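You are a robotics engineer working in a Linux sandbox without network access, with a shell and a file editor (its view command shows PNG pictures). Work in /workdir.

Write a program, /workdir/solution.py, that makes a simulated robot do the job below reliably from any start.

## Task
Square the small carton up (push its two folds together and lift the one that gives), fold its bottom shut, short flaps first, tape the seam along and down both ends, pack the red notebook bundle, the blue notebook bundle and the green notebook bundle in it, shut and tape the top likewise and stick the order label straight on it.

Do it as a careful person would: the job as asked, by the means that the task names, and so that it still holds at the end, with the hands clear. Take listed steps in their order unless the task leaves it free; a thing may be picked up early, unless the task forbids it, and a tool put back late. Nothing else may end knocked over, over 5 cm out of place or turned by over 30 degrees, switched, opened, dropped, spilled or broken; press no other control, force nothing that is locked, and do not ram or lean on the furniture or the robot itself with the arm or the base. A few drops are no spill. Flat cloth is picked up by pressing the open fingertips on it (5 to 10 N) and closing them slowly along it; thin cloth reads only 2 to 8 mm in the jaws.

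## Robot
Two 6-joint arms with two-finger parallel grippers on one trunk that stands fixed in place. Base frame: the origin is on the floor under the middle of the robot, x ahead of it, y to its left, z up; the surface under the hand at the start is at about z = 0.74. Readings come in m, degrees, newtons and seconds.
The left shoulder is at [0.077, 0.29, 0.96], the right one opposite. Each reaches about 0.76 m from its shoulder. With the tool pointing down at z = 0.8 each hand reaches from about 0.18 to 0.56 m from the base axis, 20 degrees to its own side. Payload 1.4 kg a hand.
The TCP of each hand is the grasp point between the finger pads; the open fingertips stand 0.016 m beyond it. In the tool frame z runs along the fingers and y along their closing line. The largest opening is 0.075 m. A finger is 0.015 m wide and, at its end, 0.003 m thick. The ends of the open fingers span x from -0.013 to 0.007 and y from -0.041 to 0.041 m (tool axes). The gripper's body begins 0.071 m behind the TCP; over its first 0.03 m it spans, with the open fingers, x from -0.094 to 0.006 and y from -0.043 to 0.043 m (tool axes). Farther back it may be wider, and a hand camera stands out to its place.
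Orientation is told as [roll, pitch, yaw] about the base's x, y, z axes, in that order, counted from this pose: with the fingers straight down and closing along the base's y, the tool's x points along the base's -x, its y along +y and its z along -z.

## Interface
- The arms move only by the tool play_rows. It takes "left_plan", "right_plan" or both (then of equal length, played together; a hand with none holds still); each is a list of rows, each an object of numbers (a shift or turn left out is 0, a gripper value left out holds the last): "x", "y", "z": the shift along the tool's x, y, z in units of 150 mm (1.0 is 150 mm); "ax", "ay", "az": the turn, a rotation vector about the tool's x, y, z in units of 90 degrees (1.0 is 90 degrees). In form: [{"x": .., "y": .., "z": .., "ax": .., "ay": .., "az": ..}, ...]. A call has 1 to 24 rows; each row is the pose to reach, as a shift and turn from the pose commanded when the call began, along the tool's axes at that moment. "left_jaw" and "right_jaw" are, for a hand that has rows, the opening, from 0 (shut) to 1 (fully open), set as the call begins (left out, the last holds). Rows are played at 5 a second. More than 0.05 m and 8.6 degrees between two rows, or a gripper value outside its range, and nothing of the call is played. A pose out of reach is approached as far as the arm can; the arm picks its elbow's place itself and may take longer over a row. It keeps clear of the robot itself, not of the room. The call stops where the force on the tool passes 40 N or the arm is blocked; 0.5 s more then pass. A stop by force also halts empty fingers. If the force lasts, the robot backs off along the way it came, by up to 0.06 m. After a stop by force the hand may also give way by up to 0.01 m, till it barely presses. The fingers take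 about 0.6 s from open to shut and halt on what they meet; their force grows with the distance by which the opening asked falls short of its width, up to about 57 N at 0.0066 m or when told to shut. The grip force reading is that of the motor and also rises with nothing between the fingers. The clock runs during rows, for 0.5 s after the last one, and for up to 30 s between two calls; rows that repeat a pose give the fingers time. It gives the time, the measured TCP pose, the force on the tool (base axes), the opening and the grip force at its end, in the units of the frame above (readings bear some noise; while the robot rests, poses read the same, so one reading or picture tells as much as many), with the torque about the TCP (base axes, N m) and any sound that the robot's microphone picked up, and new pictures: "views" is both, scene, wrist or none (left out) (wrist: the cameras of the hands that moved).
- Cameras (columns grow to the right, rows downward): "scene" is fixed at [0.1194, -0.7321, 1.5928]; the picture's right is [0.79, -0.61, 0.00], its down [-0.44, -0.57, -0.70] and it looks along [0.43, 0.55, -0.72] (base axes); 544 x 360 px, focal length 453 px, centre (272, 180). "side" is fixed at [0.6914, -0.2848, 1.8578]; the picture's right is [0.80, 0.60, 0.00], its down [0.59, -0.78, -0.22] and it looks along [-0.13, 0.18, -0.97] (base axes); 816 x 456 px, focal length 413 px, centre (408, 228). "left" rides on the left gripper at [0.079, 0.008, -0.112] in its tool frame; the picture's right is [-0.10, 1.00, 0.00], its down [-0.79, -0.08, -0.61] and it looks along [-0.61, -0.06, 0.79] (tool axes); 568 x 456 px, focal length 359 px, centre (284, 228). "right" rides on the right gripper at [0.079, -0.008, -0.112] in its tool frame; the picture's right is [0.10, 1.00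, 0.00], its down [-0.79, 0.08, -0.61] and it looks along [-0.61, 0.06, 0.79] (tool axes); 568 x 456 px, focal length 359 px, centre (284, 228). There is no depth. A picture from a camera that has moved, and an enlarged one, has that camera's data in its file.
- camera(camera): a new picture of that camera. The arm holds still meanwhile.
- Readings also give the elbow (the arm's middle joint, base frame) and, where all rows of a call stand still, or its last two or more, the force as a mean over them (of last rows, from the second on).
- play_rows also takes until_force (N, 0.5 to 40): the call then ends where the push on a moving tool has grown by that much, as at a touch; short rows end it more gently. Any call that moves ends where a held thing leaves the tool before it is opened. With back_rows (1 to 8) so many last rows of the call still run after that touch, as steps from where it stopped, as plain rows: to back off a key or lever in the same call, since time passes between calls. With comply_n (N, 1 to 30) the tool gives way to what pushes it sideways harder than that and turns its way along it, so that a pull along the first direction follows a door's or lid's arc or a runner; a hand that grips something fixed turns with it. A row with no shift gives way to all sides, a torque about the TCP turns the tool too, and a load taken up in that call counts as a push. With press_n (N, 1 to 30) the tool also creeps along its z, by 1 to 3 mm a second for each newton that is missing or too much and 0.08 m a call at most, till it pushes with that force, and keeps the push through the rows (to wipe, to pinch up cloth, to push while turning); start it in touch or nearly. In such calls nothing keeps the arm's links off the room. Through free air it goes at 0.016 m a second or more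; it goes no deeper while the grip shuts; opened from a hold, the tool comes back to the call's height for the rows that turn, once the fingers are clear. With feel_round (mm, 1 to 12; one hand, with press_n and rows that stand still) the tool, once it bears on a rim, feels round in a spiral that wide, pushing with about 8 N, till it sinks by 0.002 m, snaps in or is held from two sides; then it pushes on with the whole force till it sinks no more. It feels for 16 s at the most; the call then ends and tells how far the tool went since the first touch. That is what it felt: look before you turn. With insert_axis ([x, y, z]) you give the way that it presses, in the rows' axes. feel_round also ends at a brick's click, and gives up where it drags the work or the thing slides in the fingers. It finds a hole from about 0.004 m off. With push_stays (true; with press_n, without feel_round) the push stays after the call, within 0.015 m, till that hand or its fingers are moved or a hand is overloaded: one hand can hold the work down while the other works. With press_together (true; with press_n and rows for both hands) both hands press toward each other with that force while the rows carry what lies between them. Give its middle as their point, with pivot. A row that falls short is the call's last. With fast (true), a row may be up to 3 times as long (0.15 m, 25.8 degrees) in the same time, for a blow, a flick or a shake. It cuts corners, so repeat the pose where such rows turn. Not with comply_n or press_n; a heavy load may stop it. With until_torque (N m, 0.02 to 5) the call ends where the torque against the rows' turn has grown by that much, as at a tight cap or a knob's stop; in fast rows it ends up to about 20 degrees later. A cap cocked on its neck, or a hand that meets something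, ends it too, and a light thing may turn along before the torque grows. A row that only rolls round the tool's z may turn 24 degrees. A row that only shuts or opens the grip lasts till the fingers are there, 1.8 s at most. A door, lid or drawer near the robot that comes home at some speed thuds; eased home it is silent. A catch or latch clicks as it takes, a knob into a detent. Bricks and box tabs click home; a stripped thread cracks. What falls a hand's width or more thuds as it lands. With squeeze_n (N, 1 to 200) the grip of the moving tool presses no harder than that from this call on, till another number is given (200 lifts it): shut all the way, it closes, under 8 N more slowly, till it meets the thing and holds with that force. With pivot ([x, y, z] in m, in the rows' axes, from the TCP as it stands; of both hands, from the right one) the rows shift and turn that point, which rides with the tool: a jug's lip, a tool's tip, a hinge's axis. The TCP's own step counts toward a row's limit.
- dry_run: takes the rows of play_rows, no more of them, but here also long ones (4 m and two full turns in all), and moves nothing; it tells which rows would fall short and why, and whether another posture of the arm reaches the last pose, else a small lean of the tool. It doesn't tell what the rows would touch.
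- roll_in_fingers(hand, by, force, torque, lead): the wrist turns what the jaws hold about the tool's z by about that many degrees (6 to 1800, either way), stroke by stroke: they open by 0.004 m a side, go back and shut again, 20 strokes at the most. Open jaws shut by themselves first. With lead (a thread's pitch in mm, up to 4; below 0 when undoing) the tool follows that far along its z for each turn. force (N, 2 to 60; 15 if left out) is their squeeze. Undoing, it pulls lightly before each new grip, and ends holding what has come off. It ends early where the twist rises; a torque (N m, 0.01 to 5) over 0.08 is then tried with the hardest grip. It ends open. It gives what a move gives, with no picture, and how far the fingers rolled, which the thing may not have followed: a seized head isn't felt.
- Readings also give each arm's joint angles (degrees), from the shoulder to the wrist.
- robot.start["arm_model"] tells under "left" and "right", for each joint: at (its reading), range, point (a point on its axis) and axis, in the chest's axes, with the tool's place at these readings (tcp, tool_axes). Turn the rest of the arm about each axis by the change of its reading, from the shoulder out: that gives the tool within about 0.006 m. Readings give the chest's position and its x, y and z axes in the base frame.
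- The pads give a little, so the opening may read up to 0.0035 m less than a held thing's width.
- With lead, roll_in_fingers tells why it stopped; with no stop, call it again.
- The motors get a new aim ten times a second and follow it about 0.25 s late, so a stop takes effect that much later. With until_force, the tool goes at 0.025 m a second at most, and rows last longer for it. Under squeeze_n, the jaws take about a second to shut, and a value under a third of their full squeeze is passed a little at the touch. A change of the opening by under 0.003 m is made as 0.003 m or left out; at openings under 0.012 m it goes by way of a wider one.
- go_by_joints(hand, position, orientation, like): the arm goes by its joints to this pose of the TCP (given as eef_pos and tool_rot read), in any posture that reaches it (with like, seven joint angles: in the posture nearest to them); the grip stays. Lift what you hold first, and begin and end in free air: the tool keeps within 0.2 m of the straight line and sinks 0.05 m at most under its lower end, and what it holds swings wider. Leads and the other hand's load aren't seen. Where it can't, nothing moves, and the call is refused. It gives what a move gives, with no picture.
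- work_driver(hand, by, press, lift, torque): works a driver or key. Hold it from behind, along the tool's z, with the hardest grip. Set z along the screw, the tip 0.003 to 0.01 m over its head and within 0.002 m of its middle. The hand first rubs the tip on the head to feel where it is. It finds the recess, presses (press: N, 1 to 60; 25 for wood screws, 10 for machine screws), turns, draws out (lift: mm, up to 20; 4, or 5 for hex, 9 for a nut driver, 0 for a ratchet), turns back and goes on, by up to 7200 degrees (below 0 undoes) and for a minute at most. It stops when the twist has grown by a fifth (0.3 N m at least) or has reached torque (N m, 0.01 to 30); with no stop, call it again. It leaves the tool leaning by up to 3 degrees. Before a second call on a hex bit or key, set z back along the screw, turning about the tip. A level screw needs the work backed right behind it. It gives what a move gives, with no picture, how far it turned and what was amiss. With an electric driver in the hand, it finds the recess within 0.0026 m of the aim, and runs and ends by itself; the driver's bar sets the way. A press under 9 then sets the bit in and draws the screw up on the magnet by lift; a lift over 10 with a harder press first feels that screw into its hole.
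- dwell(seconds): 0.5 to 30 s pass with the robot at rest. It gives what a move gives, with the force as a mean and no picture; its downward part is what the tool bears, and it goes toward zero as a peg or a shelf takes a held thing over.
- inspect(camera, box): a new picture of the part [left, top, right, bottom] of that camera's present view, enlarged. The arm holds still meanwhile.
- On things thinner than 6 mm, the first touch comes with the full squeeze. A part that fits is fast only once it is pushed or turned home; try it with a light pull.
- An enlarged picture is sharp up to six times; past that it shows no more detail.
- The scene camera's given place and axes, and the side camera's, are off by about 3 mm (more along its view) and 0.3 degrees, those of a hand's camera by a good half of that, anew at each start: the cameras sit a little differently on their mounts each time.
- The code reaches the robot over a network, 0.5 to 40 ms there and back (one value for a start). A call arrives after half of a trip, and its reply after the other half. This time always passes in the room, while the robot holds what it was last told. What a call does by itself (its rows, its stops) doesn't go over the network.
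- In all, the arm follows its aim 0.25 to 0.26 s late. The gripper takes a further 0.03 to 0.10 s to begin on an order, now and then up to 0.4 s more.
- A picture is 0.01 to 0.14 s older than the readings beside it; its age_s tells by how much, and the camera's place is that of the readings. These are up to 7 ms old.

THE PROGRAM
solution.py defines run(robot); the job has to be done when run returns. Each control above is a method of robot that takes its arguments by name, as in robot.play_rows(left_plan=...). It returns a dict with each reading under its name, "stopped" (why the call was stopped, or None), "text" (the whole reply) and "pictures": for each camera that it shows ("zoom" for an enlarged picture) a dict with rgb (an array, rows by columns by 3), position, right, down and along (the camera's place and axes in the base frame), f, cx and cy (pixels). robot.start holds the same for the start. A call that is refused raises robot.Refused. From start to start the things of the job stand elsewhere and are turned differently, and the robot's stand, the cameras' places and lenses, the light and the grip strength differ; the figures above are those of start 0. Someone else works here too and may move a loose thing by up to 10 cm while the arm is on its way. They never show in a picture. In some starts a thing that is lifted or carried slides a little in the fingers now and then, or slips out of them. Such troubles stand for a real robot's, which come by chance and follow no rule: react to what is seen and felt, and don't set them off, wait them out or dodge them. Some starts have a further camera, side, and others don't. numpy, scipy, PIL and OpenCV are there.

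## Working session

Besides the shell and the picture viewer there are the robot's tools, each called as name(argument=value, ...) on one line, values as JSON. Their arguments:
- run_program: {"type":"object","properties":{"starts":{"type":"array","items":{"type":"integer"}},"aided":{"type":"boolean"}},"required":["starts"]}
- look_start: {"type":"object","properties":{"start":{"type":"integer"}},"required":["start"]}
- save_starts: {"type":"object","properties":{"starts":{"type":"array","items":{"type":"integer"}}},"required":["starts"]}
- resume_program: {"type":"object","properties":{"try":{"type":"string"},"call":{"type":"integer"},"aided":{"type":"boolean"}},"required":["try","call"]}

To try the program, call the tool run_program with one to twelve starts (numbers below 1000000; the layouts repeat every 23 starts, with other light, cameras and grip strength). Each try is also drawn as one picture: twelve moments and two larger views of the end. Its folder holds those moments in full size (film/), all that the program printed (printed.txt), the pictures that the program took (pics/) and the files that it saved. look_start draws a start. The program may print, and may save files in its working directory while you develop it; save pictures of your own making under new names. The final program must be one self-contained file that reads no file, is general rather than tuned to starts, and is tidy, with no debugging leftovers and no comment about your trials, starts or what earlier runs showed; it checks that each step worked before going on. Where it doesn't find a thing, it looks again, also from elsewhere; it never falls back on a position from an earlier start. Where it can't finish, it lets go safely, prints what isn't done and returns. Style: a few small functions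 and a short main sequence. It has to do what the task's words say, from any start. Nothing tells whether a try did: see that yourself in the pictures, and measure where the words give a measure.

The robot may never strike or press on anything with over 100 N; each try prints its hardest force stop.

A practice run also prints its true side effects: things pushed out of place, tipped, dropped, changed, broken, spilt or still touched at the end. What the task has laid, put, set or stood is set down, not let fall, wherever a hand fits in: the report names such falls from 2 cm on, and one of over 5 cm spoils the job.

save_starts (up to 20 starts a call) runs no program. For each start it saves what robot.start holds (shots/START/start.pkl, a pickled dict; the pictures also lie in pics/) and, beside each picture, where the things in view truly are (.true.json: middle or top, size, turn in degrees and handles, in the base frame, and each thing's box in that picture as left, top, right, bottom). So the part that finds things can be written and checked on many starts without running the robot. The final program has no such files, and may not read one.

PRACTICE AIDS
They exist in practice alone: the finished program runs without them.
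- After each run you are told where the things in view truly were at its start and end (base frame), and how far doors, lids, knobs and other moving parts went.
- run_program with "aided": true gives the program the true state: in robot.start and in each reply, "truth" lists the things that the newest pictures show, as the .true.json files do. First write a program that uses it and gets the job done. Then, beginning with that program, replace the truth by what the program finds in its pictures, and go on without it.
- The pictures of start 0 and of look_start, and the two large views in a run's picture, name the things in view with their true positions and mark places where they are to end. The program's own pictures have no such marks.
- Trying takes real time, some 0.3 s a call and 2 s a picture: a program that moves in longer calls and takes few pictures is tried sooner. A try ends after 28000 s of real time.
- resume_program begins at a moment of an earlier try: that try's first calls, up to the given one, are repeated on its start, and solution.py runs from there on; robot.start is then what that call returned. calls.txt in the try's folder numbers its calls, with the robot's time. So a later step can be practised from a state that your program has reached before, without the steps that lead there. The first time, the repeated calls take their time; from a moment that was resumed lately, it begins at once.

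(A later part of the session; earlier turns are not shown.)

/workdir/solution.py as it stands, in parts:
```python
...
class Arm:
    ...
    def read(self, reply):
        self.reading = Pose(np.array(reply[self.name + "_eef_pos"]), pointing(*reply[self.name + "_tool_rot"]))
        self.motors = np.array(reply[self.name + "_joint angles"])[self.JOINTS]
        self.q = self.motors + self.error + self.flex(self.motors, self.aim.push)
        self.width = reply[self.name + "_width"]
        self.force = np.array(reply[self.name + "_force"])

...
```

```bash
cd /workdir && python3 -m pyflakes solution.py 2>&1 | head; python3 - <<'E'
import ast,re,collections
s=open('/workdir/solution.py').read()
t=ast.parse(s)
names=collections.Counter(re.findall(r'[A-Za-z_]\w*',s))
for n in ast.walk(t):
    if isinstance(n,(ast.FunctionDef,ast.ClassDef)) and names[n.name]<2: print('unused def',n.name)
    if isinstance(n,ast.Name) and isinstance(n.ctx,ast.Store) and names[n.id]<2: print('unused',n.id)
    if isinstance(n,ast.Attribute) and isinstance(n.ctx,ast.Store) and names[n.attr]<2: print('unused attr',n.attr)
    if isinstance(n,ast.alias) and names[n.asname or n.name]<2: print('unused import',n.name)
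    if isinstance(n,ast.FunctionDef):
        st={x.id for x in ast.walk(n) if isinstance(x,ast.Name) and isinstance(x.ctx,ast.Store)}|{a.arg for a in n.args.args}
        ld={x.id for x in ast.walk(n) if isinstance(x,ast.Name) and isinstance(x.ctx,ast.Load)}
        if st-ld-{'_','self'}: print('unused local',n.name,st-ld-{'_'})
import builtins
defined={x.id for x in ast.walk(t) if isinstance(x,ast.Name) and isinstance(x.ctx,ast.Store)}|{x.name for x in ast.walk(t) if isinstance(x,(ast.FunctionDef,ast.ClassDef,ast.ExceptHandler))}|{x.arg for x in ast.walk(t) if isinstance(x,ast.arg)}|{(x.asname or x.name) for x in ast.walk(t) if isinstance(x,ast.alias)}|set(dir(builtins))
print('undefined',{x.id for x in ast.walk(t) if isinstance(x,ast.Name)}-defined)
E
grep -n "heard\|truth\|print(" solution.py; sed -n '/^# -* pictures/,$p' solution.py | head -0; cat src/3_vision.py src/4_find.py | grep -v "^ *\(log\|mark\|gunrep\|gunlog\)("
```

```text
python3.13: No module named pyflakes
unused def run
unused def __matmul__
unused def __getitem__
undefined set()
1777:            print(f"Stopped: {trouble}. Not done: {', '.join(what for _, what in STEPS[done:])}.")
1779:    print("The carton is packed, taped and labelled.")


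# ---------------------------------------------------------------- vision

Colour = namedtuple("Colour", "hue spread strength")
CARD, TAPE, GUN, HANDLE = Colour(55, 22, 0.15), Colour(55, 22, 0.47), Colour(32, 41, 0.42), Colour(4, 13, 0.55)
BUNDLE_COLOURS = {"red": Colour(-26, 14, 0.45), "blue": Colour(-114, 22, 0.33), "green": Colour(155, 25, 0.3)}


class View:
    """A picture: its camera, its lightness and tint, and where the robot is not in the way."""

    def __init__(self, picture, pose):
        self.pose, self.f, self.centre = pose, picture["f"], np.array([picture["cx"], picture["cy"]]) - 0.5
        logs = np.log(cv2.GaussianBlur(np.float32(picture["rgb"]), (0, 0), 0.9) + 4)
        self.light = logs.mean(2)
        self.tint = logs[..., 0] - logs[..., 1] + 1j * (logs[..., 1] - logs[..., 2])
        self.clear = np.ones(self.light.shape, bool)

    def pixels(self, points):
        local = self.pose.local(points)
        return self.centre + self.f * local[..., :2] / np.maximum(local[..., 2:], 0.01)

    def rays(self, pixels):
        """Directions of pixels, in the camera's axes."""
        return np.c_[(pixels - self.centre) / self.f, np.ones(len(pixels))]

    def ground(self, pixels, height):
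        """Where the rays of pixels come to that height over the table."""
        rays = self.rays(pixels) @ self.pose.R.T
        return self.pose.p + rays * (TABLE + height - self.pose.p[2]) / np.minimum(rays[:, 2:], -0.01)

    def sample(self, image, points):
        """An image's values at points in the room; not a number where they cannot be seen."""
        where = np.moveaxis(self.pixels(points)[..., ::-1], -1, 0)
        return ndimage.map_coordinates(np.where(self.clear, image, np.nan), where, order=1, cval=np.nan)

    def covered(self, parts):
        mask = np.zeros(self.light.shape, np.uint8)
        for part in parts:
            cv2.fillConvexPoly(mask, cv2.convexHull(np.int32(16 * self.pixels(part))), 1, shift=4)
        return mask

    def shows(self, colour):
        return (abs(self.tint) > colour.strength) & (abs(wrap(np.angle(self.tint, True) - colour.hue)) < colour.spread)

    def cast(self):
        """The tint that light grey things have in this camera."""
        tints, cast = self.tint[(self.light > np.median(self.light)) & (self.light < 5.42)], 0.11 + 0.06j
        for spread in (0.16, 0.1, 0.05):
            cast = tints[abs(tints - cast) < spread].mean()
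        return cast


class Eyes:
    """Takes views with the cameras."""

    def __init__(self, robot, hands):
        self.robot, self.hands = robot, hands
        self.fixed = {name: picture for name, picture in robot.start["pictures"].items() if name not in SIDE}
        self.turn = {name: np.eye(3) for name in self.fixed}
        self.cast = {name: View(picture, None).cast() for name, picture in robot.start["pictures"].items()}

    def view(self, name, picture):
        pose = Pose(np.array(picture["position"]), axes(picture["along"], picture["right"]))
        view = View(picture, pose)
        view.camera = name
        view.tint -= self.cast[name]
        if name in self.fixed:
            view.mount = pose
        else:
            arm = self.hands[name]
            view.mount = arm.reading.inverse() @ pose
            view.q = arm.q - arm.error
        self.place(view)
        parts = [part for arm in (self.hands.left, self.hands.right)
                 for part in arm_parts(arm, arm.q, arm.width)[:4 if arm.name == name else None]]
        ahead = [part for part in parts if view.pose.local(part)[:, 2].max() > 0.02]
        view.clear = cv2.dilate(view.covered(ahead), np.ones((19, 19))) == 0
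        return view

    def place(self, view):
        """Works out where a view's camera truly was."""
        if view.camera in self.fixed:
            view.pose = Pose(view.mount.p, self.turn[view.camera] @ view.mount.R)
        else:
            arm = self.hands[view.camera]
            view.pose = arm.tool(view.q + arm.error) @ view.mount.shifted(arm.camera_shift)

    def take(self, name):
        return self.view(name, self.robot.camera(camera=name)["pictures"][name])

    def enlarged(self, target, radius):
        """What the fixed cameras see round a point."""
        views = []
        for name, picture in self.fixed.items():
            whole = self.view(name, picture)
            middle, half = whole.pixels(target), whole.f * radius / norm(target - whole.pose.p)
            box = np.clip([middle - half, middle + half], 0, whole.light.shape[::-1]).astype(int)
            if (box[1] - box[0]).min() > max(half, 20):
                views.append(self.view(name, self.robot.inspect(camera=name, box=box.ravel().tolist())["pictures"]["zoom"]))
        return views

    def look(self, name, place, target, roll=0):
        """Takes a hand's camera to a place, turned to a target, and gives its view."""
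        self.hands.swing(name, watching(self.hands[name], place, target, roll), **{name + "_jaw": 0})
        return self.take(name)


def watching(arm, place, target, roll=0):
    """The aim at which the camera, at about that place, sees the target clear of the fingers."""
    line = unit(np.subtract(target, place))
    R = rot(line, roll) @ axes(line, arm.points[0] - target - 0.5 * Z) @ rot(Y, 24)
    return Pose(place + R @ [-0.079, 0, 0.126], R)


def climb(score, guesses, steps):
    """The best of the guesses, improved by ever smaller steps, and its score."""
    guesses, moves = np.array(guesses, float), np.diag(steps)[np.nonzero(steps)]
    moves = np.vstack([0 * moves[:1], moves, -moves])
    best, size = guesses[np.argmax(score(guesses))], 1.0
    while size > 0.03:
        scores = score(best + size * moves)
        best = best + size * moves[np.argmax(scores)]
        size /= 1 if np.argmax(scores) else 2
    return best, scores.max()


def fit_shape(views, masks, shape, guesses, steps, draw=View.covered):
    """The values with which shape(*values) covers the masks best, and how well it does."""
    votes = [np.float32((2.0 * mask - 1) * view.clear) for view, mask in zip(views, masks)]

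    def agreement(values):
        thing = shape(*values)
        return sum(vote[draw(view, thing).view(bool)].sum() for view, vote in zip(views, votes))

    best = climb(lambda guesses: np.array([agreement(values) for values in guesses]), guesses, steps)[0]
    return best, overlap(views, masks, [draw(view, shape(*best)) for view in views])


def overlap(views, masks, drawings):
    """How well drawings match the masks round them (0 to 1)."""
    shared = either = 0
    for view, mask, inside in zip(views, masks, drawings):
        near = cv2.dilate(inside, np.ones((41, 41)))
        shared += np.sum(view.clear & mask & (inside > 0))
        either += np.sum(view.clear & (mask & (near > 0) | (inside > 0)))
    return shared / (either + 100)


def across_rim(corners, widths):
    """Pairs of points inside and outside the rim of a level rectangle."""
    middle, half = corners.mean(0), np.ptp(corners, axis=0) / 2
    return np.array([[middle + half * (out + t * np.cross(Z, out)) + side * width * out for side in (-1, 1)]
                     for out in (X, Y, -X, -Y) for t in np.linspace(-0.8, 0.8, 6) for width in widths])


def contrast(view, image, pairs, places, height):
    """At each place (x, y, yaw), how well the first of each pair of points outshines the second (-1 to 1)."""
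    flat = np.multiply.outer(np.exp(1j * np.radians(places[:, 2])), pairs @ [1, 1j, 0]) + (places @ [1, 1j, 0])[:, None, None]
    values = view.sample(image, np.stack([flat.real, flat.imag, np.full(flat.shape, TABLE + height)], -1))
    return np.nan_to_num(np.tanh(3 * (values[..., 0] - values[..., 1]))).mean(1)


def blobs(view, mask, height):
    """The middles of a mask's patches, if they lie at that height and within reach."""
    stats, middles = cv2.connectedComponentsWithStats(np.uint8(ndimage.binary_erosion(mask & view.clear)))[2:]
    places = view.ground(middles[1:][stats[1:, 4] > 12], height)
    return places[(norm(places[:, :2]) < 1.05) & (places[:, 0] > 0.2), :2]


def card_outline(view):
    """Rays to where the largest piece of card in a view meets the bare table."""
    pieces = ndimage.label(ndimage.binary_closing(view.shows(CARD) & ~view.shows(TAPE), iterations=3))[0]
    card = pieces == 1 + np.argmax(np.bincount(pieces.ravel(), minlength=2)[1:])
    if card.sum() < 2000:
        return np.zeros((0, 3))
    table = (abs(view.tint) < 0.11) & (view.light > np.median(view.light[card]) - 0.25)
    other = ndimage.binary_opening(~card & ~table, iterations=3) | ~view.clear
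    edge = card & ~ndimage.binary_erosion(card) & ndimage.binary_dilation(table, iterations=4)
    edge &= ~ndimage.binary_dilation(other, iterations=7, border_value=1)
    return view.rays(np.argwhere(edge)[::5, ::-1])


def calibrate(eyes, views, flat):
    """Finds the errors of the joints and cameras by which all views of the flat carton agree.

    Tells the carton's place, and how many pixels its outlines still stray.
    """
    outlines = [card_outline(view) for view in views]
    spread = np.r_[0.1, 0.1, 30, np.tile([1.2, 0.7, 0.7, 2.2, 2.2, 2.5] + [0.004] * 3 + [0.0015] * 3, 2), [0.3] * 3 * len(eyes.fixed)]

    def misses(scaled):
        values = scaled * spread
        for arm, own in zip((eyes.hands.left, eyes.hands.right), values[3:27].reshape(2, 12)):
            arm.correct(own[:6], own[6:9], own[9:])
        eyes.turn = {name: rot(turn, 1) for name, turn in zip(eyes.fixed, values[27:].reshape(-1, 3))}
        found = []
        for view, rays in zip(views, outlines):
            eyes.place(view)
            camera = on_table(*flat + values[:3]).inverse() @ view.pose
            rays = rays @ camera.R.T
            off = [(abs(camera.p + rays * (z - camera.p[2]) / rays[:, 2:] - plate.mean(0)) - np.ptp(plate, axis=0) / 2)[:, :2].max(1)
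                   for plate in FLAT_CARTON for z in plate[:2, 2]]
            found.append(np.min(off, 0) * 900 * abs(rays[:, 2]) / norm(rays))
        return np.concatenate(found)

    scaled = np.zeros(len(spread))
    for softness in (12, 4, 1.5):
        def residuals(scaled):
            miss = misses(scaled)
            return np.r_[0.2 * miss / (1 + (miss / softness) ** 2) ** 0.4, scaled]
        scaled = least_squares(residuals, scaled, max_nfev=12).x
    return flat + (scaled * spread)[:3], np.percentile(abs(misses(scaled)), 80)


# ---------------------------------------------------------------- finding things

SURE = 0.75
Sighting = namedtuple("Sighting", "place sureness")


class Job:
    """The robot, and what is known of the table and the things on it."""

    def __init__(self, robot):
        self.hands = Hands(robot)
        self.eyes = Eyes(robot, self.hands)
        self.flat = self.carton = self.stance = self.gun = self.gun_home = self.label = None
        self.bundles, self.skew, self.views = {}, 0.0, []
        self.near_edge = self.left_edge = None

    @property
    def lid(self):
        """The middle of the standing carton's upper opening."""
        return self.carton.shifted((2 * HALF_HEIGHT + FLAP * cos(self.stance.lower)) * Z)


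def from_shoulder(arm, target, turn, reach, height):
    """A place at that reach from the shoulder and height over the table, turned aside from the way to the target."""
    way = heading(target - arm.points[0]) + turn
    return np.array([*arm.points[0][:2], TABLE]) + [reach * cos(way), reach * sin(way), height]


def look_down(job, name, target, turn=0, height=0.40):
    """A hand's view of a place on the table, from as steeply above as the arm can."""
    arm = job.hands[name]
    reach = np.clip(norm((target - arm.points[0])[:2]) - 0.17, 0.14, 0.34)
    return job.eyes.look(name, from_shoulder(arm, target, turn, reach, height), target)


def fit_flat(views):
    guesses = block(np.arange(0.3, 0.71, 0.05), np.arange(-0.5, 0.11, 0.05), range(-60, 61, 20))
    return fit_shape(views, [view.shows(CARD) & ~view.shows(TAPE) for view in views],
                     lambda *place: [on_table(*place).at(FLAT_CARTON[-1])], guesses, (0.02, 0.02, 8))


def fit_bundle(view, colour):
    """A bundle, by the coloured patch on its band and the gaps between its notebooks; and how sure that is."""
    hue = BUNDLE_COLOURS[colour]
    strength = (view.tint * np.exp(-1j * np.radians(hue.hue))).real
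    patch = across_rim(block((0.0062, 0.0168), (-0.0165, 0.0165), (0,)), (0.001, 0.0025))
    gaps = np.array([[(x, y + beside, 0), (x, y, 0)] for x in np.outer((-1, 1), np.arange(0.026, 0.06, 0.003)).ravel()
                     for y in (-0.009, 0.009) for beside in (-0.009, 0.009)])
    band = np.array([[(end * (0.021 - by), y, 0), (end * (0.021 + by), y, 0)]
                     for end in (-1, 1) for y in (-0.009, 0.009) for by in (0.0015, 0.004)])
    guesses = [(x - 0.0115 * cos(yaw), y - 0.0115 * sin(yaw), yaw)
               for x, y in blobs(view, view.shows(hue), BUNDLE_HEIGHT) for yaw in range(0, 360, 6)]

    def score(places):
        return sum(share * contrast(view, image, pairs, places, BUNDLE_HEIGHT)
                   for share, image, pairs in ((0.5, strength, patch), (0.3, view.light, gaps), (0.2, view.light, band)))

    place, sureness = climb(score, guesses or [ZERO], (0.002, 0.002, 2))
    return Sighting(on_table(*place, BUNDLE_HEIGHT), sureness)


def fit_label(view):
    """The label, as a light oblong on its dark feeder; and how sure that is."""
    rim = across_rim(LABEL, (0.001, 0.003, 0.007))
    rim = rim[rim[:, 0, 0] > -0.02]
    guesses = block(np.arange(0.35, 0.9, 0.008), np.arange(-0.3, 0.45, 0.008), range(-60, 61, 8))
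    guesses = guesses[np.argsort(contrast(view, view.light, rim[2::3], guesses, LABEL_HEIGHT))[-300:]]
    place, sureness = climb(lambda places: contrast(view, view.light, rim, places, LABEL_HEIGHT), guesses, (0.003, 0.003, 3))
    return Sighting(on_table(*place, LABEL_HEIGHT), sureness)


def draw_gun(view, gun):
    """Where a view shows the gun's handle, roll and roller; from one side, its grey plate hides part of them."""
    plate = [gun.at(GUN_PLATE)] if gun.local(view.pose.p)[2] < 0 else []
    return view.covered(map(gun.at, (GUN_HANDLE, GUN_ROLL, GUN_TIP))) & ~view.covered(plate)


def fit_gun(views, roll=0, height=GUN_HEIGHT, pitch=0, tilting=0):
    """The tape gun, if it has about that roll and pitch and its handle is about that high; and how sure that is."""
    def gun(x, y, yaw, height, pitch, roll):
        return on_table(x, y, yaw, height) @ Pose(ZERO, rot(Y, pitch) @ rot(X, roll)) @ Pose(-GUN_MIDDLE)

    guesses = [(x + 0.1 * cos(pitch) * cos(yaw), y + 0.1 * cos(pitch) * sin(yaw), yaw, height - 0.1 * sin(pitch), pitch, roll)
               for view in views for x, y in blobs(view, view.shows(HANDLE), height) for yaw in range(0, 360, 20)]
    values, sureness = fit_shape(views, [view.shows(GUN) for view in views], gun, guesses or [np.zeros(6)],
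                                 (0.008, 0.008, 4, 0.001 * tilting, tilting, tilting), draw_gun)
    return Sighting(gun(*values), sureness)


def surest(sightings):
    return max(sightings, key=lambda sighting: sighting.sureness)


def sight_gun(job, target, turn):
    """Unless the gun lies where it was put, more views tell how it has fallen."""
    views = [look_down(job, "right", target, turn)]
    lying = fit_gun(views)
    if job.gun is None or lying.sureness > SURE and lying.place.steps_to(job.gun, 0.03, 8) < 1:
        return lying
    beyond = target + 0.08 * unit((target - job.hands.right.points[0]) * (X + Y))
    views += [look_down(job, "right", beyond, turn + aside) for aside in (-35, 35)] + job.eyes.enlarged(target, 0.3)
    for view in views if job.carton else ():
        view.clear &= view.shows(HANDLE) | (view.covered([job.lid.at(1.1 * UNDER_LID)]) == 0)
    fallen = surest(fit_gun(views, roll, *slope, tilting=8)
                    for roll, slope in product((0, 90, 180, 270), ((0.03, 0), (0.035, -20), (0.13, 30), (0.2, 60))))
    if lying.sureness > SURE and lying.place.steps_to(fallen.place, 0.04, 30) < 1:
        return lying
    return Sighting(fallen.place, fallen.sureness + 0.15)


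def seek(sight, target, what, middle=ZERO):
    """Looks where a thing should be, and round about, till a view that is turned to it shows it well."""
    round_about, seen = [target + 0.14 * rot(Z, angle) @ X for angle in (180, -90, 0, 90)], None
    for turn in (0, 0, 15, -15, 0, 20, -20, 0):
        thing, sureness = sight(target, turn)
        if sureness > SURE:
            seen = thing
            if norm(thing.at(middle) - target) < 0.06:
                break
        moved = sureness > 0.6 and norm(thing.at(middle) - target) > 0.03
        target = thing.at(middle) if moved else round_about.pop(0) if round_about else target
    if seen is None:
        raise Failed(f"the {what} is not to be seen")
    return seen


def find_gun(job, near):
    job.gun = seek(partial(sight_gun, job), np.r_[near[:2], TABLE + GUN_HEIGHT], "tape gun", GUN_MIDDLE)
    return job.gun


def find_label(job, near):
    job.label = seek(lambda *way: fit_label(look_down(job, "left", *way)), near, "order label")
    return job.label


def find_bundle(job, colour, near):
    job.bundles[colour] = seek(lambda *way: fit_bundle(look_down(job, "left", *way), colour),
                               np.r_[near[:2], TABLE + BUNDLE_HEIGHT], colour + " bundle")
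    return job.bundles[colour]


def table_edge(views, normal, places, stretch):
    """The table's edge, as the longest straight change of colour square to that direction."""
    line = TABLE * Z + places[:, None, None] * normal + stretch[:, None] * (X + Y - normal)
    changes = []
    for view in views:
        images = (np.where(ndimage.binary_dilation(view.shows(CARD)), np.nan, view.light), view.light, view.tint.real, view.tint.imag)
        inner, outer = (np.array([view.sample(image, line + side * 0.004 * (X - Y)) for image in images]) for side in (1, -1))
        changes.append(np.tanh(8 * abs(inner - outer)[1:].sum(0)) + 0 * inner[0])
    changes = np.hstack(changes)
    score = np.nansum(changes, 1) / (np.isfinite(changes).sum(1) + 30)
    return places[np.argmax(score)]


def circle_views(job, name, target):
    """Views of a target with the arm's joints in many different places."""
    stations = ((0, 0.20, 0.42, 0), (14, 0.30, 0.33, 60), (-18, 0.22, 0.44, 75), (-35, 0.33, 0.30, 20), (-30, 0.18, 0.30, -30),
                (-20, 0.32, 0.41, -70), (10, 0.17, 0.33, -75), (16, 0.28, 0.28, -25), (-5, 0.15, 0.27, 35), (-38, 0.26, 0.46, 0))
    return [job.eyes.look(name, from_shoulder(job.hands[name], target, -SIDE[name] * turn, reach, height), target, SIDE[name] * roll)
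            for turn, reach, height, roll in stations]


def gauge_robot(job):
    """Finds the flat carton and, by it, the errors of the arms and cameras. Gives the views that this took."""
    eyes = job.eyes
    views = [eyes.view(name, picture) for name, picture in eyes.robot.start["pictures"].items()]
    for _ in range(3):
        flat = fit_flat(views[-4:])[0]
        middle = on_table(*flat).p
        rest(job, "left")
        views = circle_views(job, "right", middle)
        rest(job, "right")
        views += eyes.enlarged(middle, 0.25) + circle_views(job, "left", middle)
        flat, stray = calibrate(eyes, views, flat)
        if stray < 6:
            job.flat = on_table(*flat)
            return views
    raise Failed("the views of the flat carton do not agree")


def survey(job):
    """Finds the edges of the table and all the things on it."""
    views = gauge_robot(job) + [look_down(job, "left", np.array([x, y, TABLE + BUNDLE_HEIGHT]))
                                for x, y in ((0.36, 0.02), (0.56, 0.05), (0.52, 0.27), (0.36, 0.27))]
    for colour in BUNDLE_COLOURS:
        place, sureness = surest(fit_bundle(view, colour) for view in views[-4:])
        job.bundles[colour] = place if sureness > SURE else find_bundle(job, colour, place.p)
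    place, sureness = surest(map(fit_label, views[-4:]))
    job.label = place if sureness > SURE else find_label(job, place.p)
    found = [place.at(1.3 * BUNDLE + 0.015 * Z) for place in job.bundles.values()] + [job.label.at(1.1 * FEEDER)]
    for view in views:
        view.clear &= view.covered(found) == 0
    job.near_edge = table_edge(views, X, np.arange(0.19, 0.45, 0.002), np.arange(-0.6, 0.3, 0.01))
    job.left_edge = table_edge(views, Y, np.arange(0.24, 0.496, 0.002), np.arange(0.3, 0.8, 0.01))
    rest(job, "left")
    job.gun_home = find_gun(job, job.flat.p + [0.06, -0.38, 0])


def rest(job, name):
    """Takes a hand up and aside."""
    job.hands.swing(name, Pose(np.array([0.33, 0.22 if name == "left" else -0.45, 1.03]), pointing(0, -20)))
```

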